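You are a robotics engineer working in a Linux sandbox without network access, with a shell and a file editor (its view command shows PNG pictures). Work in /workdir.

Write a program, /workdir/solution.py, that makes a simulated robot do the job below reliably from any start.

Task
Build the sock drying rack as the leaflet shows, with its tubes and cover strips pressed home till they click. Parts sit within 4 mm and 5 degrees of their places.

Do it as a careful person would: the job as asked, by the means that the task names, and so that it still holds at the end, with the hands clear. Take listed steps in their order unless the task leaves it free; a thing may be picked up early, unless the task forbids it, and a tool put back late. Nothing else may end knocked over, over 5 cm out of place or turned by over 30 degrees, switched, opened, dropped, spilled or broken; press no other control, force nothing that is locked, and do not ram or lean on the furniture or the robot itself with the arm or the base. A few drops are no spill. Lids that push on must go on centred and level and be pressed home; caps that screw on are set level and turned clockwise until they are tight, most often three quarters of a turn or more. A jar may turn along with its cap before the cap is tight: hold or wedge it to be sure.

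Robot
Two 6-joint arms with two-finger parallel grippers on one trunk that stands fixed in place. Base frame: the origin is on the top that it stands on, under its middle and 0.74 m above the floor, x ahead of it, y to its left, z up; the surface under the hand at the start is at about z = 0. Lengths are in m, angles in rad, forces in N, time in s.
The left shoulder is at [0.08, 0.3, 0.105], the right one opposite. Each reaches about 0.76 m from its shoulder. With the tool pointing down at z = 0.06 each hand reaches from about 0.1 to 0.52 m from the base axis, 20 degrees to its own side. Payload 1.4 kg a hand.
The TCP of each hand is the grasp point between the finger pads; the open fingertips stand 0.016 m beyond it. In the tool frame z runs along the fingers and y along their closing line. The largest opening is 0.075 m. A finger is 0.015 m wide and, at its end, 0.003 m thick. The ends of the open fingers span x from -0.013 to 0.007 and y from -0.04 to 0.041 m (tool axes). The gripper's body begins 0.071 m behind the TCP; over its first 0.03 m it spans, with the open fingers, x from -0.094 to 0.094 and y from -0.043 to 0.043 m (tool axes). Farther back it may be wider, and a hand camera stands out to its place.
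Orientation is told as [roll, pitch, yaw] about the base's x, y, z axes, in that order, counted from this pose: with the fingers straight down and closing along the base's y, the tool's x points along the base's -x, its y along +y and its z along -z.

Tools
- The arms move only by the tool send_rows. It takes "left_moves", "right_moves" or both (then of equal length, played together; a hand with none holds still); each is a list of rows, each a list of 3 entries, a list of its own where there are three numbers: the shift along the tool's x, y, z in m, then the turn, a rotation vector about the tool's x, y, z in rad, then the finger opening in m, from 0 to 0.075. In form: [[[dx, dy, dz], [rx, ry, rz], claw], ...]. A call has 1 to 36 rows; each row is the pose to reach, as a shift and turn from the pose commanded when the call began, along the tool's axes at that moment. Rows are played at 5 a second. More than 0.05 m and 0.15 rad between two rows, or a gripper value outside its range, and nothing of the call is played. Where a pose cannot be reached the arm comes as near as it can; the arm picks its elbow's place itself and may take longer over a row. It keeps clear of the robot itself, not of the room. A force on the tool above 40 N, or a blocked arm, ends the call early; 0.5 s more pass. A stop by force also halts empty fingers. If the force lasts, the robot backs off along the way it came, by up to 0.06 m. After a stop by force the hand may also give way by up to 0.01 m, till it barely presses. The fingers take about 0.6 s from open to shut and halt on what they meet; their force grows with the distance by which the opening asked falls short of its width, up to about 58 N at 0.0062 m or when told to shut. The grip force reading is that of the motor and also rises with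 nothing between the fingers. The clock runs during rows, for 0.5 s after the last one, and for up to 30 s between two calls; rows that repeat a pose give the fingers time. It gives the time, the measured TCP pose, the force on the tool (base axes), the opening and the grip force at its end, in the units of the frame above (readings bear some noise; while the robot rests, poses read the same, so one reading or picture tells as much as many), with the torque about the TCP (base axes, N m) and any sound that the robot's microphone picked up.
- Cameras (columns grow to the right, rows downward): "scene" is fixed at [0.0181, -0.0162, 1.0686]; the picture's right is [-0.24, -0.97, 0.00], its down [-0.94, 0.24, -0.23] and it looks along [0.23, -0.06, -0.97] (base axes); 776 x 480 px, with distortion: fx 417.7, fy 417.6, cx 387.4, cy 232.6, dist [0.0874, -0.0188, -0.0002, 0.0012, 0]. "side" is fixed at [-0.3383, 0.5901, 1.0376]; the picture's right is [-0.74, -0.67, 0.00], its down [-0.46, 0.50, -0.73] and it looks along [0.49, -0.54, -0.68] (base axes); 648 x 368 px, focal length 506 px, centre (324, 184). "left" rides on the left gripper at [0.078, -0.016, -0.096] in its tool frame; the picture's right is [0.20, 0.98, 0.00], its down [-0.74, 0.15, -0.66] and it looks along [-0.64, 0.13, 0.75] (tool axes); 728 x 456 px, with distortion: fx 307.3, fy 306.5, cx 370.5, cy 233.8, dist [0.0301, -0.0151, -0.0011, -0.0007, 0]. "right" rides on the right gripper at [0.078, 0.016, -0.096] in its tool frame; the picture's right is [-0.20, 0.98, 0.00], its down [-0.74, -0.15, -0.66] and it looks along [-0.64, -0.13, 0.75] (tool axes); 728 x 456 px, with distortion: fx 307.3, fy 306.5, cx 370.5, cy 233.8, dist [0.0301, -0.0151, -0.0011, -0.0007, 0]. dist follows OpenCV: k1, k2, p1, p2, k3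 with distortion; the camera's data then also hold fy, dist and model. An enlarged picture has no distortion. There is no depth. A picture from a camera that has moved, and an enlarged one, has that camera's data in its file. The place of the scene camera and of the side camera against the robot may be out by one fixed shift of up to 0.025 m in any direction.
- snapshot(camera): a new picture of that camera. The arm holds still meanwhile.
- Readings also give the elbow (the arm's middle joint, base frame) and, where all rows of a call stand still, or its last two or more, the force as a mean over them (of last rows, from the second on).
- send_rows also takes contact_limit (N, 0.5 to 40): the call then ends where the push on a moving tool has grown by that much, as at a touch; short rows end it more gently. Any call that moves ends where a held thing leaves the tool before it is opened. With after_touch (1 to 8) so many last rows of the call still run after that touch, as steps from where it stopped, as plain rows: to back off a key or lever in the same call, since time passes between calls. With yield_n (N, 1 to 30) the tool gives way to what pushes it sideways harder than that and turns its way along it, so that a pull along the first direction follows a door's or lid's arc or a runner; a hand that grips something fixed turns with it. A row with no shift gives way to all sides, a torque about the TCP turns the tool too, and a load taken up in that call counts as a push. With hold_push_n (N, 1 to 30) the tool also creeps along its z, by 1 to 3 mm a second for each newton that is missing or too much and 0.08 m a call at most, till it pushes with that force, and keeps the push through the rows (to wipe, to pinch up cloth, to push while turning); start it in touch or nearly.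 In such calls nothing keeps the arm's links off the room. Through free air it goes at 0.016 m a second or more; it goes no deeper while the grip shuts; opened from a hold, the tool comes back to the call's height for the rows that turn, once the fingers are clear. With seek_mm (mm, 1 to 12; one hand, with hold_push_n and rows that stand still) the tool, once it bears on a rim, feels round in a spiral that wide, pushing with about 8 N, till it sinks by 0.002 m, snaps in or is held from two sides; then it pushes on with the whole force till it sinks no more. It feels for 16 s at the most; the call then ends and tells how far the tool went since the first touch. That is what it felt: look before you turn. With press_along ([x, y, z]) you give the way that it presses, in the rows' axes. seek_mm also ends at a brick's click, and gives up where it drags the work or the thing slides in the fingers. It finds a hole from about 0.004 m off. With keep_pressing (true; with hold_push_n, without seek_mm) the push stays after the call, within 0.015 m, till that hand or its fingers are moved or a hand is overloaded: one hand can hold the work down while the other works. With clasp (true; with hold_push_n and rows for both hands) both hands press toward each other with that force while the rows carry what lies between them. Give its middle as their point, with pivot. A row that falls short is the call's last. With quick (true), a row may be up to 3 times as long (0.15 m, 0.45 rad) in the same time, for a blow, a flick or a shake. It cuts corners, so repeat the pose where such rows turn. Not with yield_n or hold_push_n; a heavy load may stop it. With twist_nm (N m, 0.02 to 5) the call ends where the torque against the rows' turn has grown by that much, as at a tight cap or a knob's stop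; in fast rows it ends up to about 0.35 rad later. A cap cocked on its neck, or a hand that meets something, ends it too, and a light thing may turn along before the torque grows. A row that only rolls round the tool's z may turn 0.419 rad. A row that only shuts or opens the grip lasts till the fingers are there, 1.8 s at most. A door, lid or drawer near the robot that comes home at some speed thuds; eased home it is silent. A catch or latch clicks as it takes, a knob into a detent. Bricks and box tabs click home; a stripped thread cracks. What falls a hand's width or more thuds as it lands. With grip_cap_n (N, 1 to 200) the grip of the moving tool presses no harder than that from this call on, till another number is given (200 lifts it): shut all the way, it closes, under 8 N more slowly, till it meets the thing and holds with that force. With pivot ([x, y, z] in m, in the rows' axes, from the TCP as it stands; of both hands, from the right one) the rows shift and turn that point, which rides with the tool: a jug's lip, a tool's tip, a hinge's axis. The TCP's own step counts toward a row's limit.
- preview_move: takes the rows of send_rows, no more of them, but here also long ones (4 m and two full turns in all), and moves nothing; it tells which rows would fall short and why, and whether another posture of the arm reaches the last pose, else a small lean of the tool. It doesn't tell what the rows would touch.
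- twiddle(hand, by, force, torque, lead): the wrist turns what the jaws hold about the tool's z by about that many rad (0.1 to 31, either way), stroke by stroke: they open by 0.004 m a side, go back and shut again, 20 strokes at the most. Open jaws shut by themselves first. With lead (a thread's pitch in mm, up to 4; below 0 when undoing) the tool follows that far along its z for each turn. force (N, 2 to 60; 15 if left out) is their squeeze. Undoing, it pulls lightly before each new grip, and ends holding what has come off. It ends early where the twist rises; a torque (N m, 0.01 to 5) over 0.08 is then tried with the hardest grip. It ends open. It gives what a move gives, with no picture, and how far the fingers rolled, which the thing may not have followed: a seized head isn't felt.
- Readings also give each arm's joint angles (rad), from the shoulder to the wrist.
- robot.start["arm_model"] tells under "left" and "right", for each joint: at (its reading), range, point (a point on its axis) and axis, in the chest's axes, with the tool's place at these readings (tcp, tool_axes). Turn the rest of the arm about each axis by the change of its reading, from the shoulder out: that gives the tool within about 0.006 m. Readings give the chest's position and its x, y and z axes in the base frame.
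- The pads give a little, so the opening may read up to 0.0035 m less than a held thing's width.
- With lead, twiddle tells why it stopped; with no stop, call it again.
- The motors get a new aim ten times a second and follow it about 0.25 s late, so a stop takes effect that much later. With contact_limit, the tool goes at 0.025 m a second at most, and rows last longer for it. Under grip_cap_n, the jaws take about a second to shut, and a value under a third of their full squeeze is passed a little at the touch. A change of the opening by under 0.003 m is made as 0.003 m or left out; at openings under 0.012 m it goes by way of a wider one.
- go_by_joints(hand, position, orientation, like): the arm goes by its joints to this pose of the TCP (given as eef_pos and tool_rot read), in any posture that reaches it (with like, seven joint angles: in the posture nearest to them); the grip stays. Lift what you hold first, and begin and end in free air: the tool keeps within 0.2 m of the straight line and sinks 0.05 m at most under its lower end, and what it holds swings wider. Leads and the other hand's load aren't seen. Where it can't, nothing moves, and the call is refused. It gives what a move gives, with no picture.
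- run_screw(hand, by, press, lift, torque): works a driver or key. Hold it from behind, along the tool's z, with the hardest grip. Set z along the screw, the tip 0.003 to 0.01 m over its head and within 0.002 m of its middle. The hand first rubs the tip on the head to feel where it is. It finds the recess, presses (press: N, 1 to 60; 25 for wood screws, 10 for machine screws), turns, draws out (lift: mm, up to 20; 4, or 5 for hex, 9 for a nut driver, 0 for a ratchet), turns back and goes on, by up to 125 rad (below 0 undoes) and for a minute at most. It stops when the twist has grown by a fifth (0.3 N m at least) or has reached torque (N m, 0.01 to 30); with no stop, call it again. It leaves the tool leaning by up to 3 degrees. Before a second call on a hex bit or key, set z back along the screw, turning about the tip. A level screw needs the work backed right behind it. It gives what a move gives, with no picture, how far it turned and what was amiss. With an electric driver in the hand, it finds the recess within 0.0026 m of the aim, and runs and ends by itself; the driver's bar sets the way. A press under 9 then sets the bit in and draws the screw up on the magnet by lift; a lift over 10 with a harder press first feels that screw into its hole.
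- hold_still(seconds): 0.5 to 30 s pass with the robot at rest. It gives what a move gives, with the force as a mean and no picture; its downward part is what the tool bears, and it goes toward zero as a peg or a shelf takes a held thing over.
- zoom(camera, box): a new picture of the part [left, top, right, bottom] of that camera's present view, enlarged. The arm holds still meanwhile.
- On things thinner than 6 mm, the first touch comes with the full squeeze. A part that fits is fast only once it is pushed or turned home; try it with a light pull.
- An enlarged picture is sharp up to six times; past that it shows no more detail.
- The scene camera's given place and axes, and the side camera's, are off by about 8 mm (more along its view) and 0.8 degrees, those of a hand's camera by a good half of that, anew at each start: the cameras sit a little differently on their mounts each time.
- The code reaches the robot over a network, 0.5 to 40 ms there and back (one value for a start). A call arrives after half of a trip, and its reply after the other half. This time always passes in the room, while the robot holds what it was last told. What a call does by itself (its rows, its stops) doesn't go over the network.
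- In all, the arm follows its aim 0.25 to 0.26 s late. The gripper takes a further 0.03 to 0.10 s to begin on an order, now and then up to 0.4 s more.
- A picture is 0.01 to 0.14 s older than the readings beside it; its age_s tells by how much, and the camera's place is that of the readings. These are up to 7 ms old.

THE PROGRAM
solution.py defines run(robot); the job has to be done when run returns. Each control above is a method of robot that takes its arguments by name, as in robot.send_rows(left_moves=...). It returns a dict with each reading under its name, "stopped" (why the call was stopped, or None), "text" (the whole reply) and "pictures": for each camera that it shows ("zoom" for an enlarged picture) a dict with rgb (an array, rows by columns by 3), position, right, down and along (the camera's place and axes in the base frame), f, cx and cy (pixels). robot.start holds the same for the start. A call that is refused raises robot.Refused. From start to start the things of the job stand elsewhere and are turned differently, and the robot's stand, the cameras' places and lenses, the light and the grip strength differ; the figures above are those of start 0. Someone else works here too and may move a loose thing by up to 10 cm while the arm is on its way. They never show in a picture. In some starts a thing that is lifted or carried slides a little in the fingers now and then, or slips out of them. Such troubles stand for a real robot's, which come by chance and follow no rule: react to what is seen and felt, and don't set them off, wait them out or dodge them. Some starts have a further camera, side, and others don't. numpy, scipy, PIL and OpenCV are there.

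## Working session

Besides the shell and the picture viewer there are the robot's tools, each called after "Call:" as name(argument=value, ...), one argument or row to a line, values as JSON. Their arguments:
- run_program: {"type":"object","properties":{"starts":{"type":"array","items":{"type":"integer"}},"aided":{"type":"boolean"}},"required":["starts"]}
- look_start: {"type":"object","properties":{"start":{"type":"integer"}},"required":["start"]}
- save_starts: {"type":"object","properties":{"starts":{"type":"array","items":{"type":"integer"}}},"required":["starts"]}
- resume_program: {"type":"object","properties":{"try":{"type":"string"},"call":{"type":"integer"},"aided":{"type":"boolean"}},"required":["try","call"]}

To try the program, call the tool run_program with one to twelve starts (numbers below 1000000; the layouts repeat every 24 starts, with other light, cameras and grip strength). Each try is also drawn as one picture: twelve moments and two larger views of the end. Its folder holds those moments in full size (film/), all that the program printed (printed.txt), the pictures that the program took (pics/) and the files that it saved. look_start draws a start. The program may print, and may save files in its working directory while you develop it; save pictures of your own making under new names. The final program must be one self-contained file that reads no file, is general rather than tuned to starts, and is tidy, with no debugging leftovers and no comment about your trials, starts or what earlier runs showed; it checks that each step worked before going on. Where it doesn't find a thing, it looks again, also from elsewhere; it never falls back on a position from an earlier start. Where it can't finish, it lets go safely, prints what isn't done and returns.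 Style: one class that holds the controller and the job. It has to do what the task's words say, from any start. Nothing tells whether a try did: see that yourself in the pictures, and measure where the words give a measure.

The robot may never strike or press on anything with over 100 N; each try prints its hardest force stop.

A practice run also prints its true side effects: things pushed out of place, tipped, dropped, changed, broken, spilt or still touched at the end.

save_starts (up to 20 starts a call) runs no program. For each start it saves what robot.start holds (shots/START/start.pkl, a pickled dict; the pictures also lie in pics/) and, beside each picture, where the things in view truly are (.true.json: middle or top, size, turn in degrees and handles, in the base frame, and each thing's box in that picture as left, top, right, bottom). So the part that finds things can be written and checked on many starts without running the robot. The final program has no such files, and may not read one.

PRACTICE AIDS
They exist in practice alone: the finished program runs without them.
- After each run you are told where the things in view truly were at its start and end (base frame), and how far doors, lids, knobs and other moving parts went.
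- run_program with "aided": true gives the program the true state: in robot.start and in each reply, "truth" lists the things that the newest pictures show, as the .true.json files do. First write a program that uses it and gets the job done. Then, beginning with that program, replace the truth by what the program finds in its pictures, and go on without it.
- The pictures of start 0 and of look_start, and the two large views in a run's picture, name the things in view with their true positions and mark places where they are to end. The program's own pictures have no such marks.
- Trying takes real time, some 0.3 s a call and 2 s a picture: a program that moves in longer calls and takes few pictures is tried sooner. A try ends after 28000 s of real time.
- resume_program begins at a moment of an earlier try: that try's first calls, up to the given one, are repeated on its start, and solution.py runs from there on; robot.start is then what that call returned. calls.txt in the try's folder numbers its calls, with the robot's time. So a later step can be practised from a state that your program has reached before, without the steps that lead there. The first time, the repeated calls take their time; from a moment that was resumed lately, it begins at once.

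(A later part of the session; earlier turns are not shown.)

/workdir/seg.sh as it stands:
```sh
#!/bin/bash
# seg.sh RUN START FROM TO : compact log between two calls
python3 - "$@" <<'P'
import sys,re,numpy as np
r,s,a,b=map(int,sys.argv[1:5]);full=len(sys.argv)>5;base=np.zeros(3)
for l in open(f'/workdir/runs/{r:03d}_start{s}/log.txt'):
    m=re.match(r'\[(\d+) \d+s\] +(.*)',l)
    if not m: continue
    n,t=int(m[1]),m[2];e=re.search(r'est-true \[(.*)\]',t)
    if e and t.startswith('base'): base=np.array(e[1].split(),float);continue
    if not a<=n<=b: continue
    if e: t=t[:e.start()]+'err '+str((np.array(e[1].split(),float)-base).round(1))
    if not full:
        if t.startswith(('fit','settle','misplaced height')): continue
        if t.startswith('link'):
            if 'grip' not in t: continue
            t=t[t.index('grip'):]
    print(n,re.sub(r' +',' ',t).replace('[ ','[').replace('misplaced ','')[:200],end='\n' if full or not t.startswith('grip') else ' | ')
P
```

```bash
cd /workdir; cat src/vision.py
```

```text
# ---------------------------------------------------------------- seeing

def ramp(x, low, high):
    return np.clip((x - low) / (high - low), 0, 1)


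def table_colour(picture):
    """The colour that the wooden top has in this camera."""
    pixels = picture["rgb"][::4, ::4].reshape(-1, 3) + 1.0
    red, warm = np.log(pixels[:, 0] / pixels[:, 1]), np.log(pixels[:, 1] / pixels[:, 2])
    wooden = (red > 0.12) & (red < 0.48) & (warm > 0.2) & (warm < 0.65)
    pixels = pixels[wooden] if wooden.sum() > 50 else pixels
    return np.median(pixels[pixels[:, 1] >= np.percentile(pixels[:, 1], 40)], 0)


def likeness(rgb, colour):
    """How much pixels, given relative to the table's colour, look like a material (0 to 1)."""
    log = np.log(np.maximum(rgb, 1e-3))
    green, warm, light = log[..., 1] - log[..., 0], log[..., 1] - log[..., 2], log[..., 1]
    if colour == TEAL:
        return ramp(green + 0.5 * warm, 0.16, 0.34) * ramp(green, 0.15, 0.25)
    if colour == YELLOW:
        return ramp(warm + 0.4 * light, 0.18, 0.36) * ramp(warm, 0.05, 0.15) * ramp(green, -0.4, -0.3)
    if colour == WHITE:
        lit = ramp(light - 1.5 * warm, 0.25, 0.55) * ramp(warm, 0.02, -0.08)
        return np.maximum(lit, 0.5 * ramp(green - warm, 0.2, 0.35) * ramp(light, -0.6, -0.3)) * ramp(green, 0.45, 0.35)
    if colour == WOOD:
        return ramp(light + 3 * green, -0.4, -0.7) * ramp(green, 0.05, -0.03) * ramp(green, -0.55, -0.4)
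    if colour == DARK:
        return ramp(light, -0.3, -0.55) * ramp(green, 0.5, 0.35)
    if colour == GREY:
        return ramp(green - warm, 0.22, 0.4) * ramp(light, 0.35, 0.15)
    return 1 - np.maximum(likeness(rgb, TEAL), likeness(rgb, YELLOW))


def make_view(picture, camera):
    """A picture, prepared for fitting, with the camera (a thing) that took it."""
    rgb = cv2.GaussianBlur(picture["rgb"].astype(np.float32), (0, 0), 0.8)
    return SimpleNamespace(camera=camera, rgb=(rgb + 8) / (np.float32(camera.table) + 8),
                           size=np.array(rgb.shape[1::-1]), centre=np.array([picture["cx"], picture["cy"]]),
                           focal=np.array([picture["f"], picture.get("fy", picture["f"])]),
                           lens=np.asarray(picture.get("dist", np.zeros(5)), float))


def changes(view, former):
    """A fixed camera's view with what differs from a former one painted grey, and the rest like the bare table."""
    changed = ramp(np.linalg.norm(np.log(view.rgb / former.rgb), axis=2, keepdims=True), 0.05, 0.3)
    return SimpleNamespace(**{**vars(view), "rgb": 1 + changed * np.float32((-0.2, 0, 0.2))})


def project(view, points):
    """Pixels and depths of world points."""
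    local = apply(inv(where(view.camera)), points)
    depth = local[..., 2]
    x, y = np.moveaxis(local[..., :2], -1, 0) / np.maximum(depth, 1e-3)
    k1, k2, p1, p2, k3 = view.lens
    r2 = np.minimum(x * x + y * y, 2.5)
    gain = 1 + r2 * (k1 + r2 * (k2 + r2 * k3)) + 2 * np.clip(p1 * y + p2 * x, -0.01, 0.01)
    return np.stack([x * gain + p2 * r2, y * gain + p1 * r2], -1) * view.focal + view.centre, depth


def in_picture(view, pixels, depth):
    return (depth > 0.02) & np.all((pixels > 3) & (pixels < view.size - 4), axis=-1)


def colours_at(view, pixels):
    return cv2.remap(view.rgb, pixels.astype(np.float32), None, cv2.INTER_LINEAR, borderMode=cv2.BORDER_REPLICATE)


def cast(things, eye, targets):
    """Distance to, and colour of, what the rays from the eye through the targets meet first."""
    rays = unit(targets - eye)
    reach, colour = np.full(len(rays), np.inf), np.full(len(rays), UNSEEN)
    for thing in things:
        T = where(thing)
        local_eye, local_rays = apply(inv(T), eye), rays @ T[:3, :3]
        for solid in thing.shape.solids:
            way = solid.centre - local_eye
            outside = way @ way - solid.radius ** 2
            near = np.flatnonzero(local_rays @ way > (np.sqrt(outside) if outside > 0 else -np.inf))
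            if len(near):
                slope = local_rays[near] @ solid.planes[:, :3].T
                slope[np.abs(slope) < 1e-9] = 1e-9
                cut = -(solid.planes @ np.r_[local_eye, 1]) / slope
                entry, leave = np.where(slope < 0, cut, -np.inf).max(1), np.where(slope > 0, cut, np.inf).min(1)
                first = (entry > 0) & (entry < leave) & (entry < reach[near])
                reach[near[first]], colour[near[first]] = entry[first], solid.colour
    return reach, colour


def keep_samples(group, which):
    for name in ("points", "tangents", "across", "colours", "outline"):
        setattr(group, name, getattr(group, name)[which])
    return group


def edges_in_picture(view, thing):
    """The group of a thing's edge samples that fall into a view, in the thing's frame."""
    rows = thing.shape.edges
    points, tangents, radii = rows[:, :3], rows[:, 3:6], rows[:, 6:7]
    eye = apply(inv(where(thing)), where(view.camera)[:3, 3])
    across = unit(np.cross(tangents, points - eye))
    toward = np.cross(tangents, across)
    lean = np.clip(np.abs(radii) / np.maximum(np.sum((eye - points) * toward, 1, keepdims=True), 1e-6), 0, 1)
    points = points + radii * np.sqrt(1 - lean ** 2) * across + np.abs(radii) * lean * toward
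    group = SimpleNamespace(view=view, thing=thing, points=points, tangents=tangents, across=across,
                            colours=rows[:, 7].astype(int), outline=np.zeros(len(rows), bool))
    return keep_samples(group, in_picture(view, *project(view, apply(where(thing), points))))


def visible_edges(view, things, occluders):
    """Groups of edge samples that nothing hides; `outline` marks those that border another colour."""
    eye = where(view.camera)[:3, 3]
    groups = [g for g in (edges_in_picture(view, thing) for thing in things) if len(g.points)]
    if not groups:
        return []
    targets = []
    for g in groups:
        T = where(g.thing)
        gap = np.maximum(0.0008, 1.5 * np.linalg.norm(apply(T, g.points) - eye, axis=1) / view.focal[0])[:, None]
        targets.append(np.stack([apply(T, g.points + k * gap * g.across) for k in (0, -1, 1)], 1))
    cuts = np.cumsum([len(t) for t in targets])[:-1]
    hits = [np.split(column.reshape(-1, 3), cuts) for column in cast(occluders, eye, np.vstack(targets).reshape(-1, 3))]
    for g, target, reach, colour in zip(groups, targets, *hits):
        ahead = np.linalg.norm(target[:, :1] - eye, axis=2) - reach
        own = colour[:, 1:] == g.colours[:, None]
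        hidden = (ahead[:, 0] > 0.0015) | np.any(~own & (ahead[:, 1:] > 0.004), axis=1)
        g.outline = own[:, 0] != own[:, 1]
        g.across = np.where(own[:, :1], g.across, -g.across)
        keep_samples(g, ~hidden & own.any(1))
    return [g for g in groups if len(g.points)]


def locate_samples(g):
    """Projects a group's samples; their normals point out of the thing."""
    g.world = apply(where(g.thing), g.points)
    steps = apply(where(g.thing), g.points + 1e-4 * np.array([g.tangents, g.across]))
    g.pixels, depth = project(g.view, g.world)
    g.depth = np.maximum(depth, 0.01)
    tangent, outward = project(g.view, steps)[0] - g.pixels
    normals = unit(tangent)[:, ::-1] * [1, -1]
    g.normals = normals * np.where(np.sum(normals * outward, 1) < 0, -1, 1)[:, None]
    g.noise = np.hypot(0.4, 0.00015 * g.view.focal[0] / g.depth)


def sample_slopes(g, free):
    """Pixels by which each sample moves along its normal per small motion of each free thing."""
    camera = where(g.view.camera)
    local = apply(inv(camera), g.world)
    slope = np.c_[g.normals, -np.sum(g.normals * local[:, :2], 1) / g.depth]
    slope = slope * (g.view.focal[0] / g.depth)[:, None] @ camera[:3, :3].T
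    J = np.zeros((len(local), 6 * len(free)))
    seen, seeing = lineage(g.thing), lineage(g.view.camera)
    for i, thing in enumerate(free):
        sign = (thing in seen) - (thing in seeing)
        if sign:
            T = where(thing)
            J[:, 6 * i:6 * i + 6] = sign * np.c_[slope @ T[:3, :3], np.cross(g.world - T[:3, 3], slope) @ T[:3, :3]]
    return J


def match_samples(g, reach):
    """Finds each sample's edge in the picture, within `reach` pixels along its normal."""
    step = np.maximum(reach / 11, 0.7)[:, None]
    offsets = np.arange(-14, 15) * step
    rgb = colours_at(g.view, g.pixels[:, None] + offsets[..., None] * g.normals[:, None])
    change = np.linalg.norm(rgb[:, 2:] - rgb[:, :-2], axis=2)
    before, peak, after = change[:, 1:-3], change[:, 2:-2], change[:, 3:-1]
    contrast = peak / (0.3 + rgb[:, 3:-3].mean(2))
    like = np.ones(offsets.shape)
    for colour in np.unique(g.colours):
        like[g.colours == colour] = likeness(rgb[g.colours == colour], colour)
    inner, outer = like[:, :-6], like[:, 6:]
    distinct = (g.colours != STEEL)[:, None]
    fitting = np.where(g.outline[:, None], inner * (1 - 0.9 * distinct * outer), np.maximum(inner, outer))
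    offsets = offsets[:, 3:-3]
    score = fitting * contrast / (contrast + 0.08) * (contrast > 0.035) * (peak >= before) * (peak > after)
    score *= np.exp(-0.7 * (offsets / reach[:, None]) ** 2) * (np.abs(offsets) <= reach[:, None])
    best = np.arange(len(score)), score.argmax(1)
    bend = np.minimum(before[best] - 2 * peak[best] + after[best], -1e-6)
    g.miss = offsets[best] + np.clip(0.5 * (before[best] - after[best]) / bend, -0.5, 0.5) * step[:, 0]
    g.found = score[best] > 0.12


def fit_edges(views, things, free, occluders, rounds=9):
    """Moves the free things, within their play, till the edges of `things` match the views."""
    priors = np.array([thing.local for thing in free])
    play = np.concatenate([thing.play for thing in free])
    for k, share in enumerate(np.r_[np.geomspace(2.5, 0.1, rounds - 2), 0, 0]):
        if k % 3 == 0 or k == rounds - 2:
            groups = [g for view in views for g in visible_edges(view, things, occluders)]
        rows = [np.zeros((0, len(play) + 1))]
        for g in groups:
            locate_samples(g)
            J = sample_slopes(g, free)
            doubt = np.minimum(share * np.linalg.norm(J * play, axis=1), 90)
            match_samples(g, np.maximum(doubt, 6 * g.noise))
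            close = doubt * g.depth / g.view.focal[0] < 0.002
            noise = np.hypot(g.noise, doubt / 6) * np.where(g.outline, 1, 1.5)
            rows.append((np.c_[J, g.miss] / noise[:, None])[g.found & (g.outline | close)])
        rows = np.vstack(rows)
        J, miss = rows[:, :-1], rows[:, -1]
        drift = twist(inv(priors) @ np.array([thing.local for thing in free])).ravel()
        step = np.zeros(len(play))
        for _ in range(5):
            weight = 0.2 / (1 + ((miss - J @ step) / 2.5) ** 2) ** 2
            information = (J.T * weight) @ J + np.diag(play ** -2.0)
            step = np.linalg.solve(information, J.T @ (weight * miss) - drift / play ** 2)
        for thing, motion in zip(free, step.reshape(-1, 6)):
            thing.local = thing.local @ untwist(motion)
    return SimpleNamespace(views=views, groups=groups, free=free, covariance=inv(information))


def support(fit, things, camera=None):
    """The share of the things' outline, or of all their edges, that the pictures bear out, and the outline's samples."""
    groups = [g for g in fit.groups if g.thing in things and (camera is None or camera is g.view.camera)]
    found, outline = np.hstack([np.zeros((2, 0), bool)] + [(g.found, g.outline) for g in groups])
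    return max(hits.sum() / max(len(hits), 1) for hits in (found, found[outline])), outline.sum()


def agreement(fit, thing):
    """How many of a thing's samples lie right on an edge in the pictures, less some for the outline that is missing."""
    return sum(np.sum(g.found & (np.abs(g.miss) < 3 * g.noise)) - 0.3 * np.sum(g.outline & ~g.found)
               for g in fit.groups if g.thing is thing)


def covariance_of(fit, thing):
    i = 6 * fit.free.index(thing)
    return fit.covariance[i:i + 6, i:i + 6]


def depths_at(view, things, cell=4):
    """A function that gives the depth of the nearest of the things at and around any pixels."""
    pixels = np.float32(np.mgrid[:view.size[0]:cell, :view.size[1]:cell].T + cell / 2)
    rays = cv2.undistortPoints(((pixels - view.centre) / view.focal).reshape(-1, 1, 2), np.eye(3), view.lens)
    rays, camera = np.c_[rays[:, 0], np.ones(len(rays))], where(view.camera)
    depth = cast(things, camera[:3, 3], apply(camera, rays))[0] / np.linalg.norm(rays, axis=1)
    depth = cv2.erode(np.minimum(depth, 9).reshape(pixels.shape[:2]), np.ones((3, 3))).T
    return lambda at: depth[tuple(np.moveaxis(np.clip(at, 0, view.size - 1).astype(int) // cell, -1, 0))]


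def align(views, things, mover, occluders, step, x=0, y=0, z=0, pitch=0, yaw=0):
    """Gives `mover` that motion, out to so many millimetres and degrees, which lays the most of the things'
    outline on borders of their colour. Tells whether any was clearly better than none."""
    steps = spread(step, 0.6 * step)
    counts = np.round(spread((x, y, z), (0, pitch, yaw)) / steps)
    grid = np.stack(np.meshgrid(*[np.arange(-count, count + 1) for count in counts]), -1).reshape(-1, 6) * steps
    moves = where(mover) @ untwist(grid) @ inv(where(mover))
    lengthwise = not counts[1:].any()
    score = -2.5 * grid.any(1) - np.linalg.norm(grid / spread(20, 10), axis=1)
    for view in views:
        ahead = depths_at(view, [thing for thing in occluders if thing not in things])
        for g in (keep_samples(g, g.outline | lengthwise) for g in visible_edges(view, things, things) if g.outline.any()):
            sides = apply(where(g.thing), np.vstack([g.points + side * steps[0] * g.across for side in (-0.8, 0.8)]))
            pixels, depth = project(view, sides @ moves[:, :3, :3].transpose(0, 2, 1) + moves[:, None, :3, 3])
            shown = in_picture(view, pixels, depth) & (depth < ahead(pixels) + 0.004)
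            inner, outer = np.split(colours_at(view, pixels), 2, axis=1)
            contrast = np.sum((inner - outer) ** 2, 2) / (0.3 + (inner + outer).mean(2) / 2) ** 2
            like = np.maximum(likeness(inner, g.colours[0]), likeness(outer, g.colours[0]) * ~g.outline)
            evidence = like * contrast / (contrast + 0.02) - np.where(g.outline, 0.25, 0.1)
            idle = lengthwise & (np.abs(g.tangents @ (inv(where(g.thing)) @ where(mover))[:3, 0]) > 0.99)
            score += evidence * shown[:, :len(g.points)] @ np.where(idle, 0.2, 1)
    mover.local = mover.local @ untwist(grid[score.argmax()])
    return grid[score.argmax()].any()


UNKNOWN = 0.3  # the likeness that a hidden spot is taken to have
MAP_STEP = 0.0025
MAP_X, MAP_Y = np.arange(-0.12, 0.8, MAP_STEP), np.arange(-1.05, 1.05, MAP_STEP)


def top_map(view, height, screens=()):
    """The picture as seen from straight above on a level plane, and which cells it shows past the screens."""
    x, y = np.meshgrid(MAP_X, MAP_Y, indexing="ij")
    pixels, depth = project(view, np.stack([x, y, np.full_like(x, height)], -1))
    return colours_at(view, pixels), in_picture(view, pixels, depth) & (depths_at(view, screens)(pixels) > depth + 0.1)


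def table_like(rgb):
    return (np.abs(np.diff(np.log(rgb), axis=2)).max(2) < 0.14) & (rgb[..., 1] > 0.4)


def is_bare(view, points):
    """Whether the table shows, with nothing on it, around each of the points."""
    rgb, covered = top_map(view, 0)
    bare = cv2.erode(np.uint8(covered & table_like(rgb)), np.ones((13, 13), np.uint8))
    return bare[np.searchsorted(MAP_X, points[..., 0]), np.searchsorted(MAP_Y, points[..., 1])] > 0


def match_bars(view, screens, colour, height, length, width, rows=(0,)):
    """Yields the likeliest places (x, y, heading) for parallel bars of one colour lying level."""
    rgb, covered = top_map(view, height, screens)
    wood = np.float32(covered & table_like(rgb))
    light = cv2.blur(wood * rgb[..., 1] + 0.02, (71, 71)) / cv2.blur(wood + 0.02, (71, 71))
    like = np.float32((likeness(rgb / light[..., None], colour) - UNKNOWN) * covered)
    half = int(np.hypot(length / 2, width / 2 + max(rows)) / MAP_STEP) + 6
    dx, dy = np.mgrid[-half:half + 1, -half:half + 1] * MAP_STEP
    best, headings = np.full(like.shape, -1, np.float32), np.zeros(like.shape)
    for heading in np.radians(np.arange(0, 180, 3.0)):
        u, v = dx * np.cos(heading) + dy * np.sin(heading), dy * np.cos(heading) - dx * np.sin(heading)
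        beside = np.min([np.abs(v - row) for row in rows], 0) - width / 2
        beyond = np.abs(u) - length / 2
        out = np.maximum(beside, beyond)
        inside = ramp(out, 0.001, -0.001)
        border = ramp(out, 0.001, 0.004) * (out < 0.012) * np.where(beside < 0, 4, 1)
        score = cv2.filter2D(like, -1, np.float32(inside / inside.sum() - border / border.sum()),
                             borderType=cv2.BORDER_CONSTANT)
        headings[score > best] = heading
        best = np.maximum(best, score)
    for _ in range(12):
        i, j = np.unravel_index(best.argmax(), best.shape)
        if best[i, j] < 0.22:
            break
        yield MAP_X[i], MAP_Y[j], headings[i, j]
        dx, dy, heading = MAP_X[:, None] - MAP_X[i], MAP_Y - MAP_Y[j], headings[i, j]
        best[(np.abs(dx * np.cos(heading) + dy * np.sin(heading)) < 0.7 * length)
             & (np.abs(dy * np.cos(heading) - dx * np.sin(heading)) < 0.8 * width + 0.006)] = -1


def match_posts(view, screens):
    """Yields the likeliest places (x, y) for a tube that stands on end."""
    score = np.mean([likeness(top_map(view, z)[0], GREY) for z in np.linspace(0.005, TUBE_LENGTH, 12)], 0)
    score = (cv2.blur(score, (5, 5)) - cv2.blur(score, (31, 31))) * top_map(view, 0, screens)[1]
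    for _ in range(12):
        i, j = np.unravel_index(score.argmax(), score.shape)
        if score[i, j] < 0.45:
            break
        yield MAP_X[i], MAP_Y[j]
        score[np.hypot(MAP_X[:, None] - MAP_X[i], MAP_Y - MAP_Y[j]) < 0.04] = 0


def leaflet_pose(view, base_centre):
    """Where the leaflet stands behind the base: a wide pale patch with bare wood in front of it and beside it."""
    rgb, covered = top_map(view, 0.01)
    pale = np.float32(np.where(covered, np.maximum(likeness(rgb, GREY), likeness(rgb, WHITE)), 0.5))
    behind, beside = np.mgrid[-24:25, -100:101] * MAP_STEP
    inside = (behind >= 0) & (np.abs(beside) < 0.215)
    around = (behind > -0.025) & ~inside
    score = cv2.filter2D(pale, -1, np.float32(inside / inside.sum() - around / around.sum()))
    score[(MAP_X[:, None] < base_centre[0] + 0.1) | (np.abs(MAP_Y - base_centre[1]) > 0.3)] = -1
    i, j = np.unravel_index(score.argmax(), score.shape)
    return shifted((MAP_X[i] - 0.015, MAP_Y[j], 0)) @ turned(2, -np.pi / 2)
```

```bash
cd /workdir; ./seg.sh 27 419 635 690 full | cut -c1-220 | head -120
```

```text
635 glide [1.3 0.5 -1.4 -2.5 -1.4 1. ] F [-0.2, -0.3, -2.2] gap 0.0195
635 ==== PLACE strip [0. -0. 39.] [400.8 -228. 188.2]
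635 turn [4. 0. 180.] q [-3. 16. 151. 139. -57. 154.] guard [171.6]
639 watcher True [140. -25.8 263.2] [-1.3 -0. 1.6 0.5 -0.2 -0.2]
642 fit 141 right: base 0.91/60 rail 0.86/108 rod 0.93/241 strip 0.74/74 tube 0.88/95 | scene: base 0.95/124 holder 0.68/24 rail 0.95/192 rod 0.99/375 strip 0.97/128 tube 0.89/133 | left: holder 0.83/6 ra
642 ALIGN grip strip [0. 0. 1. -0. -10.5 -0. ]
642 fit 142 right: base 0.91/60 rail 0.88/107 rod 0.94/241 strip 0.75/57 tube 0.89/95 | scene: base 0.95/124 holder 0.68/24 rail 0.95/192 rod 0.99/376 strip 0.98/128 tube 0.89/133 | left: holder 0.71/7 ra
642 hits 293.7
642 hits 284.4
642 rail true [390. -231. 174.] tilt 0 err [0.5 0.8 -1.1]
642 strip true [393. -229. 252.] tilt 15 err [0.7 0.3 -1.1]
643 settle [-0.3 -0.1 -4.9 -4.2 12.7 0.4]
646 fit 143 right: base 0.93/116 rail 0.82/125 rod 0.84/254 strip 0.82/57 tube 0.91/105 | scene: base 0.94/124 holder 0.27/9 rail 0.90/132 rod 0.99/324 strip 0.90/137 tube 0.87/130 | left: holder 1.00/6 r
646 ALIGN grip strip [0. -0. 1. 0. -10.5 -0. ]
646 fit 144 right: base 0.94/117 rail 0.84/125 rod 0.85/254 strip 0.82/57 tube 0.92/106 | scene: base 0.94/125 holder 0.27/9 rail 0.91/132 rod 0.99/326 strip 0.90/145 tube 0.85/130 | left: holder 0.93/7 r
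646 hits 302.9
646 hits 290.3
646 rail true [390. -231. 174.] tilt 0 err [0.2 0.7 -0.9]
646 strip true [389. -230. 205.] tilt 4 err [0.4 0.4 -0.9]
646 line_up strip [-0.6 0.7 10.2 -0.4 0.7 10.8]
647 settle [2.7 0.3 -1.6 -0.3 -8.7 1.3]
650 fit 145 right: base 0.93/113 rail 0.92/101 rod 0.88/255 strip 0.85/57 tube 0.93/105 | scene: base 0.95/127 holder 0.35/12 rail 0.93/135 rod 0.99/331 strip 0.89/139 tube 0.89/133 | left: holder 0.83/6 
650 ALIGN grip strip [-0. -0. 1. -0. -10.5 0. ]
650 fit 146 right: base 0.93/113 rail 0.89/101 rod 0.88/255 strip 0.85/57 tube 0.94/105 | scene: base 0.95/127 holder 0.35/12 rail 0.94/136 rod 0.99/331 strip 0.89/141 tube 0.89/133 | left: holder 0.85/6 
650 hits 295.6
650 hits 292.0
650 rail true [390. -231. 174.] tilt 0 err [0.1 0.7 -1. ]
650 strip true [392. -231. 209.] tilt 5 err [1. 0.5 -1. ]
650 line_up strip [3. -0.2 14.6 3.5 -0.2 14.5]
651 settle [3.2 -0.3 -0.1 -0.3 -9. 0.2]
654 fit 147 right: base 0.96/111 rail 0.89/103 rod 0.89/255 strip 0.85/57 tube 0.93/104 | scene: base 0.93/127 holder 0.41/12 rail 0.94/142 rod 1.00/331 strip 0.90/144 tube 0.89/133 | left: holder 1.00/6 
654 ALIGN grip strip [0. 0. 1. -0. -10.5 0. ]
654 fit 148 right: base 0.96/111 rail 0.88/103 rod 0.89/255 strip 0.85/57 tube 0.94/104 | scene: base 0.93/127 holder 0.41/12 rail 0.94/142 rod 1.00/331 strip 0.90/146 tube 0.89/133 | left: holder 1.00/6 
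654 hits 308.8
654 hits 303.1
654 rail true [390. -231. 174.] tilt 0 err [0.2 0.6 -1. ]
654 strip true [393. -231. 210.] tilt 5 err [0.1 0.1 -0.5]
654 line_up strip [3.4 -0.5 16.1 3.1 -0.5 16.1]
655 settle [2.7 -1.5 0. -0.9 -11.2 -1.5]
658 fit 149 right: base 0.97/111 rail 0.88/106 rod 0.87/259 strip 0.82/57 tube 0.93/104 | scene: base 0.92/128 holder 0.27/11 rail 0.95/136 rod 0.99/332 strip 0.89/141 tube 0.89/133 | left: holder 0.93/7 
658 ALIGN grip strip [-0. -0. 1. 0. -10.5 0. ]
658 fit 150 right: base 0.95/111 rail 0.88/106 rod 0.87/259 strip 0.82/57 tube 0.93/105 | scene: base 0.92/128 holder 0.27/11 rail 0.95/136 rod 0.99/332 strip 0.89/142 tube 0.89/133 | left: holder 1.00/6 
658 hits 296.20000000000005
658 hits 295.20000000000005
658 rail true [390. -231. 174.] tilt 0 err [0.2 0.6 -1. ]
658 strip true [392. -231. 210.] tilt 5 err [0.6 -0.4 -0.7]
658 line_up strip [2.8 -1.1 15.8 2.7 -1.1 16. ]
659 settle [1. 0.9 -0.2 0.3 -7.9 0.8]
662 fit 151 right: base 0.90/112 rail 0.91/109 rod 0.85/261 strip 0.82/57 tube 0.91/103 | scene: base 0.92/128 holder 0.40/11 rail 0.93/132 rod 0.98/331 strip 0.89/145 tube 0.89/133 | left: holder 0.85/6 
662 ALIGN grip strip [0. -0. 1. 0. -10.5 -0. ]
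662 fit 152 right: base 0.89/112 rail 0.91/109 rod 0.85/261 strip 0.82/57 tube 0.91/103 | scene: base 0.92/128 holder 0.40/11 rail 0.93/132 rod 0.98/331 strip 0.90/146 tube 0.90/132 | left: holder 0.85/6 
662 hits 296.5
662 hits 295.8
662 rail true [390. -231. 174.] tilt 0 err [0.1 0.8 -1. ]
662 strip true [390. -229. 210.] tilt 4 err [0.9 -0.4 -0.6]
662 line_up strip [1.3 0.9 16. 1.1 0.9 15.8]
663 settle [5.1 -0.9 2.5 -2.4 -33.7 -3.8]
666 fit 153 right: base 0.95/87 rail 0.89/91 rod 0.88/241 strip 0.81/57 tube 0.87/103 | scene: base 0.93/128 holder 0.47/13 rail 0.93/146 rod 0.99/336 strip 0.89/140 tube 0.90/133 | left: holder 1.00/6 ra
666 ALIGN grip strip [-0. 0. 1. 0. -0. -0.]
666 fit 154 right: base 0.95/87 rail 0.91/91 rod 0.89/241 strip 0.82/57 tube 0.87/103 | scene: base 0.93/128 holder 0.47/13 rail 0.93/146 rod 0.99/336 strip 0.89/140 tube 0.90/133 | left: holder 1.00/6 ra
666 hits 315.0
666 hits 313.70000000000005
666 rail true [390. -231. 174.] tilt 0 err [0.3 0.5 -1.1]
666 strip true [394. -230. 213.] tilt 6 err [0.7 -0.2 -0.6]
666 line_up strip [5. 0.2 19.1 4.9 0.2 19. ]
667 glide [7.1 0.2 8.9 -0. -52.8 0. ] F [4.4, -0.7, 8.5] gap 0.0192
667 height strip [8.1 0.2 9.1 8.1 0.2 8.6]
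669 press 6 [5.3 -0.1 6.8 -2.4 -25.9 2.3] F [1.26, -0.48, 8.87]
669 height strip [5.7 -0.2 6.7 6.1 -0.2 7. ]
669 !! MISS
670 glide [4.5 0.2 1.2 2.4 -63.8 -0.8] F [1.0, 0.3, -2.4] gap 0.0192
673 fit 155 right: base 0.91/84 rail 0.89/73 rod 0.92/205 strip 0.80/56 tube 0.90/104 | scene: base 0.95/128 holder 0.48/18 rail 0.95/188 rod 0.97/351 strip 0.89/135 tube 0.91/133 | left: holder 0.83/6 ra
673 ALIGN grip strip [0. 0. 1. -0. -10.5 -0. ]
673 fit 156 right: base 0.91/84 rail 0.88/73 rod 0.92/205 strip 0.80/56 tube 0.90/104 | scene: base 0.95/128 holder 0.48/18 rail 0.95/188 rod 0.97/352 strip 0.89/135 tube 0.90/133 | left: holder 0.83/6 ra
673 hits 298.1
673 hits 298.1
673 rail true [390. -231. 174.] tilt 0 err [0.4 0.6 -1.2]
673 strip true [401. -231. 220.] tilt 9 err [0.2 0.4 -0.9]
674 settle [8.2 -0.2 -0.7 -1.9 -42. -2.4]
677 fit 157 right: base 0.93/87 rail 0.89/77 rod 0.97/211 strip 0.86/56 tube 0.91/104 | scene: base 0.93/128 holder 0.38/14 rail 0.95/152 rod 0.99/341 strip 0.89/139 tube 0.88/133 | left: holder 0.71/7 ra
677 ALIGN grip strip [0. 0. 1. -0. -10.5 -0. ]
677 fit 158 right: base 0.94/87 rail 0.90/77 rod 0.97/211 strip 0.86/56 tube 0.91/104 | scene: base 0.93/128 holder 0.38/14 rail 0.94/153 rod 0.99/341 strip 0.89/139 tube 0.89/133 | left: holder 0.75/7 ra
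677 hits 288.5
677 hits 287.5
677 rail true [390. -231. 174.] tilt 0 err [0.4 0.7 -1.2]
677 strip true [399. -231. 210.] tilt 6 err [0.2 0.6 -0.9]
677 line_up strip [9.1 -0. 15.9 9.6 -0.1 15.7]
678 settle [7.7 -0.4 -1.7 -2.5 -39. 0.3]
681 fit 159 right: base 0.97/87 rail 0.91/78 rod 0.92/209 strip 0.83/56 tube 0.90/105 | scene: base 0.96/129 holder 0.42/13 rail 0.94/151 rod 0.99/337 strip 0.88/136 tube 0.88/133 | left: holder 1.00/7 ra
681 ALIGN grip strip [0. 0. 1. -0. -10.5 -0. ]
681 fit 160 right: base 0.98/87 rail 0.91/78 rod 0.92/209 strip 0.83/56 tube 0.91/105 | scene: base 0.96/129 holder 0.42/13 rail 0.94/151 rod 0.99/337 strip 0.88/136 tube 0.87/133 | left: holder 1.00/7 ra
681 hits 264.6
681 hits 271.5
681 rail true [390. -231. 174.] tilt 0 err [0.4 0.7 -1.2]
681 strip true [398. -231. 208.] tilt 6 err [0.2 0.3 -0.2]
681 line_up strip [8.4 -0.4 14.6 8.3 -0.4 14.4]
682 settle [10. 0.1 2.4 -0.4 -55.3 4.1]
685 fit 161 right: base 0.95/86 rail 0.93/72 rod 0.89/205 strip 0.85/56 tube 0.93/103 | scene: base 0.94/129 holder 0.52/16 rail 0.94/166 rod 0.99/343 strip 0.91/137 tube 0.90/133 | left: holder 0.86/7 ra
685 ALIGN grip strip [-0. 0. 1. -0. -10.5 0. ]
685 fit 162 right: base 0.97/86 rail 0.94/72 rod 0.89/205 strip 0.86/56 tube 0.93/103 | scene: base 0.94/129 holder 0.52/16 rail 0.94/166 rod 0.99/343 strip 0.91/138 tube 0.90/133 | left: holder 0.86/7 ra
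685 hits 305.2
685 hits 303.6
685 rail true [390. -231. 174.] tilt 0 err [0.3 0.5 -1.2]
685 strip true [400. -231. 213.] tilt 7 err [1. 0.2 -0.7]
685 line_up strip [11.2 -0.4 19.1 11.3 -0.4 19. ]
686 settle [8.6 -0.3 -0.8 -2.8 -40.5 -0.5]
689 fit 163 right: base 0.95/87 rail 0.89/76 rod 0.92/210 strip 0.86/56 tube 0.88/104 | scene: base 0.93/129 holder 0.50/14 rail 0.95/150 rod 0.98/340 strip 0.90/138 tube 0.87/133 | left: holder 1.00/7 ra
689 ALIGN grip strip [-0. 0. 1. 0. -10.5 0. ]
689 fit 164 right: base 0.96/87 rail 0.88/76 rod 0.91/210 strip 0.86/56 tube 0.89/104 | scene: base 0.93/129 holder 0.50/14 rail 0.94/151 rod 0.98/340 strip 0.90/138 tube 0.87/133 | left: holder 1.00/7 ra
689 hits 295.0
689 hits 291.0
689 rail true [390. -231. 174.] tilt 0 err [0.3 0.6 -1.1]
689 strip true [398. -230. 209.] tilt 6 err [1.1 -0.2 -0.7]
689 line_up strip [9.2 0.1 15.2 9.4 0. 14.7]
690 settle [7.5 -0.3 -1.8 -0.2 -37.3 -0.8]
```

```bash
cd /workdir; python3 - <<'E'
import numpy as np
np.set_printoptions(precision=0,suppress=True,linewidth=200)
for l in open('runs/027_start419/joints.txt'):
    p=l.split()
    if 625<=int(p[0])<=760 and p[1]=='right':
        v=np.array(p[4:],float).reshape(4,6)*1000
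        print(p[0],p[2][-28:].rjust(28),'cmd',v[1],'sag',v[2],'q-cmd',v[3]-v[1])
E
grep -n "TEXT\|TROUBLE\|====" runs/027_start419/log.txt | awk -F'[][ ]' '$2>620' | cut -c1-250 | head -40
```

```text
626          advance/pick/travel cmd [-1253.   388.  1828.  1427.   199.  -250.] sag [0. 0. 0. 0. 0. 0.] q-cmd [ -6. -21. -13. -14. -20.  14.]
627            pick/settle/shake cmd [-1253.   388.  1828.  1427.   199.  -250.] sag [0. 0. 0. 0. 0. 0.] q-cmd [-0.  6. -3.  3. -0.  1.]
630           advance/pick/glide cmd [-1262.   490.  1931.  1244.   250.  -225.] sag [-0.  4. -2.  2. -0.  1.] q-cmd [  1. -23. -18.  39. -20. -22.]
631           advance/pick/glide cmd [-1259.   496.  1928.  1231.   250.  -219.] sag [-0.  4. -2.  2. -0.  1.] q-cmd [ -1. -29. -15.  52. -18. -24.]
632           advance/pick/glide cmd [-1257.   503.  1924.  1224.   249.  -215.] sag [-0.  4. -2.  2. -0.  1.] q-cmd [ -3. -34. -13.  59. -16. -26.]
633           advance/pick/glide cmd [-1254.   507.  1922.  1224.   247.  -213.] sag [-0.  4. -2.  2. -0.  1.] q-cmd [ -2. -39. -11.  59. -15. -27.]
634        assemble/advance/pick cmd [-1256.   465.  1913.  1281.   232.  -241.] sag [-0.  4. -2.  2. -0.  1.] q-cmd [  2.   6.  -1.   6. -17.   8.]
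635           advance/pick/glide cmd [-1248.   369.  1820.  1460.   210.  -226.] sag [-0.  4. -2.  2. -0.  1.] q-cmd [  1.  21.  23. -25.   3.  -3.]
637         advance/place/travel cmd [ -27.  146. 1357. 1491. -568. 1544.] sag [0. 0. 0. 0. 0. 0.] q-cmd [ -5.  -8. -39.   2. -12. -15.]
643         line_up/settle/shake cmd [ -34.  213. 1390. 1514. -573. 1535.] sag [0. 0. 0. 0. 0. 0.] q-cmd [ 1.  5. 11. -4.  5.  1.]
647         line_up/settle/shake cmd [ -36.  216. 1372. 1529. -574. 1532.] sag [ 1.  3.  7. -3.  3.  1.] q-cmd [  2.   6.   9. -17.   3.   0.]
651         line_up/settle/shake cmd [ -35.  212. 1373. 1532. -574. 1535.] sag [  2.   5.   8. -11.   3.   0.] q-cmd [  1.  11.   1. -15.   3.  -1.]
655         line_up/settle/shake cmd [ -35.  211. 1374. 1532. -574. 1535.] sag [  1.   9.   4. -16.   3.  -0.] q-cmd [ -3.  11.   1. -13.   3.  -3.]
659         line_up/settle/shake cmd [ -34.  210. 1375. 1532. -575. 1536.] sag [ -2.  10.   2. -20.   3.  -2.] q-cmd [  1.   8.   6. -14.   2.  -0.]
663         line_up/settle/shake cmd [ -35.  210. 1374. 1532. -574. 1533.] sag [  0.   9.   5. -20.   3.  -1.] q-cmd [ -2.   3.   1. -31.   4.   1.]
667           place/insert/glide cmd [ -40.  190. 1475. 1458. -576. 1525.] sag [ -1.   5.   2. -20.   3.   0.] q-cmd [  2.  11. -41. -22.   3.   8.]
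668           place/insert/shake cmd [ -37.  206. 1427. 1502. -574. 1532.] sag [ -1.   5.   2. -20.   3.   0.] q-cmd [ -1.   4.  -3. -43.  -2.   2.]
669           place/insert/press cmd [ -37.  227. 1476. 1482. -495. 1531.] sag [ -1.   5.   2. -20.   3.   0.] q-cmd [ -1. -13. -54. -21. -75.  -1.]
670         place/draw_out/glide cmd [ -37.  177. 1346. 1510. -574. 1529.] sag [ -1.   5.   2. -20.   3.   0.] q-cmd [ -1.  20.  26. -46.   1.   2.]
674         line_up/settle/shake cmd [ -39.  209. 1384. 1532. -581. 1527.] sag [ -1.   5.   2. -20.   3.   0.] q-cmd [ -1.   4.   9. -63.   4.   4.]
678         line_up/settle/shake cmd [ -39.  205. 1388. 1532. -580. 1531.] sag [ -1.   4.   6. -20.   4.   3.] q-cmd [ -1.   4.  14. -66.   5.   2.]
682         line_up/settle/shake cmd [ -39.  207. 1380. 1532. -580. 1531.] sag [ -1.   4.  11. -20.   4.   2.] q-cmd [  0.   7.   1. -64.   2.  -2.]
686         line_up/settle/shake cmd [ -39.  206. 1388. 1532. -581. 1530.] sag [ -0.   6.   5. -20.   3.  -0.] q-cmd [  0.   8.   6. -63.   4.   1.]
690         line_up/settle/shake cmd [ -38.  200. 1390. 1528. -579. 1531.] sag [  0.   7.   5. -20.   4.   1.] q-cmd [ -0.   7.  15. -66.   3.   1.]
694         line_up/settle/shake cmd [ -37.  200. 1386. 1527. -579. 1532.] sag [ -0.   7.  11. -20.   3.   1.] q-cmd [  4.   5.  -1. -63.   4.   3.]
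698           place/insert/glide cmd [ -46.  176. 1489. 1442. -586. 1515.] sag [  2.   6.   4. -20.   3.   2.] q-cmd [  8.  13. -37. -43.   8.  14.]
699           place/insert/shake cmd [ -40.  195. 1440. 1488. -580. 1528.] sag [  2.   6.   4. -20.   3.   2.] q-cmd [  0.  -1.   5. -56.   3.   4.]
700           place/insert/press cmd [ -40.  217. 1490. 1468. -501. 1528.] sag [  2.   6.   4. -20.   3.   2.] q-cmd [ -0. -19. -45. -35. -71.   2.]
701         place/draw_out/glide cmd [ -42.  178. 1344. 1532. -576. 1526.] sag [  2.   6.   4. -20.   3.   2.] q-cmd [  1.  18.  11. -62.  -1.   4.]
705         line_up/settle/shake cmd [ -45.  194. 1405. 1514. -585. 1524.] sag [  2.   6.   4. -20.   3.   2.] q-cmd [ -0.   5.   6. -55.   2.  -1.]
709         line_up/settle/shake cmd [ -40.  197. 1400. 1517. -583. 1528.] sag [  1.   5.   5. -20.   3.   0.] q-cmd [ -1.   1.  10. -62.   2.   1.]
713         line_up/settle/shake cmd [ -40.  196. 1403. 1513. -584. 1529.] sag [ -0.   3.   8. -20.   3.   1.] q-cmd [ -1.   5.  -1. -52.   3.  -5.]
717         line_up/settle/shake cmd [ -37.  194. 1408. 1512. -584. 1531.] sag [ -1.   4.   2. -20.   3.  -3.] q-cmd [  2.   4.   8. -59.   6.   0.]
721         line_up/settle/shake cmd [ -40.  194. 1405. 1511. -585. 1531.] sag [  1.   4.   6. -20.   5.  -1.] q-cmd [ -0.   5.  -0. -53.   2.  -3.]
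725         line_up/settle/shake cmd [ -40.  191. 1413. 1506. -586. 1529.] sag [  0.   5.   2. -20.   3.  -2.] q-cmd [ -1.   4.  15. -59.   4.  -2.]
729           place/insert/glide cmd [ -45.  166. 1498. 1425. -581. 1526.] sag [ -1.   4.  10. -20.   4.  -2.] q-cmd [  3.  18. -39. -30.  -0.  -0.]
730           place/insert/shake cmd [ -42.  186. 1450. 1470. -585. 1528.] sag [ -1.   4.  10. -20.   4.  -2.] q-cmd [  0.   4.   3. -57.  -0.   2.]
731           place/insert/press cmd [ -42.  208. 1499. 1452. -504. 1527.] sag [ -1.   4.  10. -20.   4.  -2.] q-cmd [  0. -15. -48. -37. -71.   2.]
732         place/draw_out/glide cmd [ -40.  221. 1331. 1531. -579. 1532.] sag [ -1.   4.  10. -20.   4.  -2.] q-cmd [  0. -19.  22. -70.  -1.  -1.]
734       build/assemble/recover cmd [ -40.  198. 1343. 1482. -584. 1532.] sag [ -1.   4.  10. -20.   4.  -2.] q-cmd [ -0.   1.  13. -33.   2.  -0.]
735           recover/rise/glide cmd [ -40.  122. 1209. 1467. -592. 1533.] sag [ -1.   4.  10. -20.   4.  -2.] q-cmd [ -0.   4.  48. -49.  12.  -2.]
739        park_both/park/travel cmd [-1252.   390.  1838.  1442.   215.  -231.] sag [0. 0. 0. 0. 0. 0.] q-cmd [ 40.  15. -19. -67. -80.  20.]
743         advance/place/travel cmd [ -42.  151. 1363. 1492. -582. 1526.] sag [0. 0. 0. 0. 0. 0.] q-cmd [ -4. -23.  -3. -79.  23. -13.]
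749         line_up/settle/shake cmd [ -39.  192. 1424. 1477. -592. 1522.] sag [0. 0. 0. 0. 0. 0.] q-cmd [  2.   5.   9. -63.   5.   5.]
753         line_up/settle/shake cmd [ -47.  196. 1410. 1509. -594. 1518.] sag [  1.   3.   5. -20.   3.   3.] q-cmd [ -4.   6.  -2. -51.   2.  -4.]
757         line_up/settle/shake cmd [ -43.  200. 1406. 1516. -593. 1519.] sag [ -2.   5.   1. -20.   2.  -1.] q-cmd [  2.   1.  -0. -57.   3.   4.]
815:[625 1198s] ==== PICK right strip [ 111.1 -539.5    4.9] grasp [-40.    0.   17.5] -30.0
824:[635 1221s] ==== PLACE strip [ 0. -0. 39.] [ 400.8 -228.   188.2]
1049:[732 1381s] !! TROUBLE RuntimeError: the strip does not go in IN ['assemble', 'advance', 'place']
1055:[741 1406s] ==== PLACE strip [ 0. -0. 39.] [ 400.9 -228.1  188.4]
1286:[841 1565s] !! TROUBLE RuntimeError: the strip does not go in IN ['assemble', 'advance', 'place']
1292:[850 1588s] ==== PLACE strip [ 385.4 -515.     0. ] [ 385.4 -515.     0. ]
1352:[896 1649s] !! TROUBLE RuntimeError: the strip does not go in IN ['assemble', 'advance', 'place']
1358:[905 1673s] ==== PLACE strip [ 110.4 -539.8   -1.4] [ 110.4 -539.8   -1.4]
1427:[955 1736s] !! TROUBLE RuntimeError: the strip does not go in IN ['assemble', 'advance', 'place']
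1434:[964 1753s] ==== PLACE strip [ 359.8 -498.5    0. ] [ 359.8 -498.5    0. ]
1494:[1009 1806s] !! TROUBLE RuntimeError: the strip does not go in IN ['assemble', 'advance', 'place']
1501:[1017 1828s] ==== PLACE strip [ 110.4 -539.8   -1.4] [ 110.4 -539.8   -1.4]
1565:[1067 1893s] !! TROUBLE RuntimeError: the strip does not go in IN ['assemble', 'advance', 'place']
1571:[1076 1910s] ==== PLACE strip [ 357.7 -528.3    0. ] [ 357.7 -528.3    0. ]
1630:[1123 1982s] !! TROUBLE RuntimeError: the strip does not go in IN ['assemble', 'advance', 'place']
```

```bash
cd /workdir; sed -n '805,832p;1049,1066p' runs/027_start419/log.txt | cut -c1-230; grep -n "==== PLACE" runs/027_start419/log.txt | cut -c1-150 | head -40
```

```text
[624 1198s]       strip [ -0.3   0.8  -0.   -0.   -0.1 -45.8]
[624 1198s]   try strip 0.37 [ 150.4 -597.7    9.8]
[625 1198s]   ALIGN strip strip [-9.  0.  0.  0.  0.  0.]
[625 1198s]   fit 138 scene: strip 0.26/66
[625 1198s]       strip [-1.2 -0.   0.1 16.2  7.9 -0.1]
[625 1198s]   fit 139 scene: strip 0.26/68
[625 1198s]       strip [-2.2 -0.   0.9 31.8 -0.6 -0.1]
[625 1198s]   try strip 0.26 [ 145.2 -596.2   14.4]
[625 1198s] locate strip True strip true [ 100. -540.    5.] tilt 0 est-true [11.1  0.5 -0.1]
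[625 1198s] misplaced inspect rod [ 2.  -1.  -0.2  2.  -1.1 -0.4]
[625 1198s] ==== PICK right strip [ 111.1 -539.5    4.9] grasp [-40.    0.   17.5] -30.0
[625 1198s] turn [0. 0. 0.] q [-127.   47.  190.  126.   21.  -26.] guard [62.9]
[627 1214s] settle [ 0.1 -0.  -0.4  5.2  2.2 -1.4]
[629 1214s]   fit 140 right: strip 0.96/251 | scene: rail 1.00/8 strip 0.97/129
[629 1214s]       link [-2.5  0.4  0.  -1.2 -2.4  0.7] strip [ -0.1  -0.2  -1.4 -28.9  11.3   2.6]
[629 1214s]     strip true [ 100. -540.    5.] tilt 0 est-true [10.9  0.5 -1.4]
[629 1214s] misplaced pick strip [-0.5 -0.2 -0.2 -0.2  0.  -2.5]
[633 1218s] glide [-1.3  2.9  3.7 12.   4.9  3.2] F [0.5, -0.7, 9.9] gap 0.0422 trail [ 5.4 -0.7 -1.3] [ 5.1 -0.4 -1.3] [ 5.  -0.4 -1.2] [ 4.6  0.2 -1.7]
[635 1221s] glide [ 1.3  0.5 -1.4 -2.5 -1.4  1. ] F [-0.2, -0.3, -2.2] gap 0.0195
[635 1221s] ==== PLACE strip [ 0. -0. 39.] [ 400.8 -228.   188.2]
[635 1221s] turn [  4.   0. 180.] q [ -3.  16. 151. 139. -57. 154.] guard [171.6]
[639 1244s] watcher True [140.  -25.8 263.2] [-1.3 -0.   1.6  0.5 -0.2 -0.2]
[642 1244s]   fit 141 right: base 0.91/60 rail 0.86/108 rod 0.93/241 strip 0.74/74 tube 0.88/95 | scene: base 0.95/124 holder 0.68/24 rail 0.95/192 rod 0.99/375 strip 0.97/128 tube 0.89/133 | left: holder 0.83/6 rail 0.93/137 rod 
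[642 1244s]   ALIGN grip strip [  0.    0.    1.   -0.  -10.5  -0. ]
[642 1244s]   fit 142 right: base 0.91/60 rail 0.88/107 rod 0.94/241 strip 0.75/57 tube 0.89/95 | scene: base 0.95/124 holder 0.68/24 rail 0.95/192 rod 0.99/376 strip 0.98/128 tube 0.89/133 | left: holder 0.71/7 rail 0.94/137 rod 
[642 1244s]   hits 293.7
[642 1244s]   hits 284.4
[642 1244s]     rail true [ 390. -231.  174.] tilt 0 est-true [11.1  2.7 -1.1]
[732 1381s] !! TROUBLE RuntimeError: the strip does not go in IN ['assemble', 'advance', 'place']
[735 1386s] glide [   4.1   -0.5    3.5   -8.1 -201.9   -0.1] F [2.4, -0.7, -1.2] gap 0.0192
[740 1406s]   fit 183 scene: base 0.90/149 holder 0.96/109 rail 0.94/371 rod 1.00/524 strip 0.90/50 tube 0.90/141
[740 1406s]       base [ 0.1  0.   0.  -0.2  0.5  0.2]
[741 1406s]   fit 184 scene: base 0.97/153 rail 0.95/289 rod 0.98/530 tube 0.87/164
[741 1406s] misplaced inspect rod [ 2.2 -1.2 -0.2  2.2 -0.7 -0.4]
[741 1406s] ==== PLACE strip [ 0. -0. 39.] [ 400.9 -228.1  188.4]
[741 1406s] turn [  4.   0. 180.] q [ -4.  19. 149. 143. -58. 153.] guard [167.7]
[745 1427s] watcher True [202.   53.1 181.9] [-0.9 -0.3  2.2 -0.   0.3  0. ]
[748 1427s]   fit 185 right: base 0.96/76 rail 0.92/49 rod 0.72/213 strip 0.87/53 tube 0.91/104 | scene: base 0.94/134 holder 0.70/26 rail 0.95/222 rod 0.99/431 strip 0.99/131 tube 0.87/134 | left: rail 0.94/137 rod 0.53/67 strip 
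[748 1427s]   ALIGN grip strip [-0.  0.  2. -0. -0. -0.]
[748 1427s]   fit 186 right: base 0.97/76 rail 0.92/49 rod 0.72/213 strip 0.87/69 tube 0.90/104 | scene: base 0.94/134 holder 0.70/26 rail 0.95/222 rod 0.99/431 strip 0.99/131 tube 0.87/134 | left: rail 0.93/137 rod 0.54/67 strip 
[748 1427s]   hits 250.7
[748 1427s]   hits 322.4
[748 1427s]     rail true [ 390. -230.  174.] tilt 0 est-true [11.   2.2 -0.9]
[748 1427s]     base true [ 278. -225.   17.] tilt 0 est-true [10.6  2.1  0. ]
[748 1427s]     strip true [ 404. -237.  246.] tilt 15 est-true [10.7  2.5 -0.4]
[749 1433s] settle [ 11.1  -0.3  -3.7  -6.2 -45.6  -2.9]
101:[65 135s] ==== PLACE tube [112.  76.   6.] [ 404.  -152.1    6. ]
141:[96 187s] ==== PLACED tube [ 0. -0. 80.]
156:[112 226s] ==== PLACE tube [112. -76.   6.] [ 396.9 -303.9    6. ]
190:[139 274s] ==== PLACED tube [ 0.  0. 80.]
206:[156 313s] ==== PLACE tube [-112.   76.    6.] [ 180.1 -141.9    6. ]
240:[183 361s] ==== PLACED tube [ 0. -0. 80.]
257:[199 398s] ==== PLACE tube [-112.  -76.    6.] [ 173.2 -293.6    6.1]
284:[220 431s] ==== PLACED tube [ 0.  0. 80.]
307:[233 465s] ==== PLACE rail [-112.    0.  150.] [ 176.8 -217.8  150.1]
347:[261 511s] ==== PLACED rail [ 0.6 -0.5 23. ]
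362:[280 556s] ==== PLACE rail [112.   0. 150.] [ 400.5 -228.   150. ]
397:[307 599s] ==== PLACED rail [-0.2 -0.1 22.7]
413:[321 643s] ==== PLACE rod [  0.   85.  182.8] [ 292.3 -138.1  182.8]
448:[347 681s] ==== PLACED rod [-0.   1.  -0.2]
463:[361 722s] ==== PLACE rod [  0.   17.  182.8] [ 289.3 -205.8  182.8]
498:[387 760s] ==== PLACED rod [-0.7 -0.5 -0.1]
514:[402 805s] ==== PLACE rod [  0.   51.  182.8] [ 290.9 -172.1  182.8]
549:[428 843s] ==== PLACED rod [-2.6 -0.5  2.4]
567:[442 879s] ==== PLACE rod [  0.   51.  182.8] [ 290.9 -172.   182.8]
596:[465 908s] ==== PLACED rod [-0.9  0.2 -0.2]
615:[482 953s] ==== PLACE rod [  0.  -17.  182.8] [ 287.9 -240.2  182.8]
650:[509 994s] ==== PLACED rod [ 2.1 -0.8 -0.3]
668:[527 1038s] ==== PLACE rod [  0.  -51.  182.8] [ 286.3 -274.1  182.8]
703:[555 1079s] ==== PLACED rod [-0.6 -0.4 -0.2]
722:[571 1120s] ==== PLACE rod [  0.  -85.  182.8] [ 284.9 -308.   182.8]
751:[595 1155s] ==== PLACED rod [ 0.1 -0.5 -0.1]
824:[635 1221s] ==== PLACE strip [ 0. -0. 39.] [ 400.8 -228.   188.2]
1055:[741 1406s] ==== PLACE strip [ 0. -0. 39.] [ 400.9 -228.1  188.4]
1292:[850 1588s] ==== PLACE strip [ 385.4 -515.     0. ] [ 385.4 -515.     0. ]
1358:[905 1673s] ==== PLACE strip [ 110.4 -539.8   -1.4] [ 110.4 -539.8   -1.4]
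1434:[964 1753s] ==== PLACE strip [ 359.8 -498.5    0. ] [ 359.8 -498.5    0. ]
1501:[1017 1828s] ==== PLACE strip [ 110.4 -539.8   -1.4] [ 110.4 -539.8   -1.4]
1571:[1076 1910s] ==== PLACE strip [ 357.7 -528.3    0. ] [ 357.7 -528.3    0. ]
```

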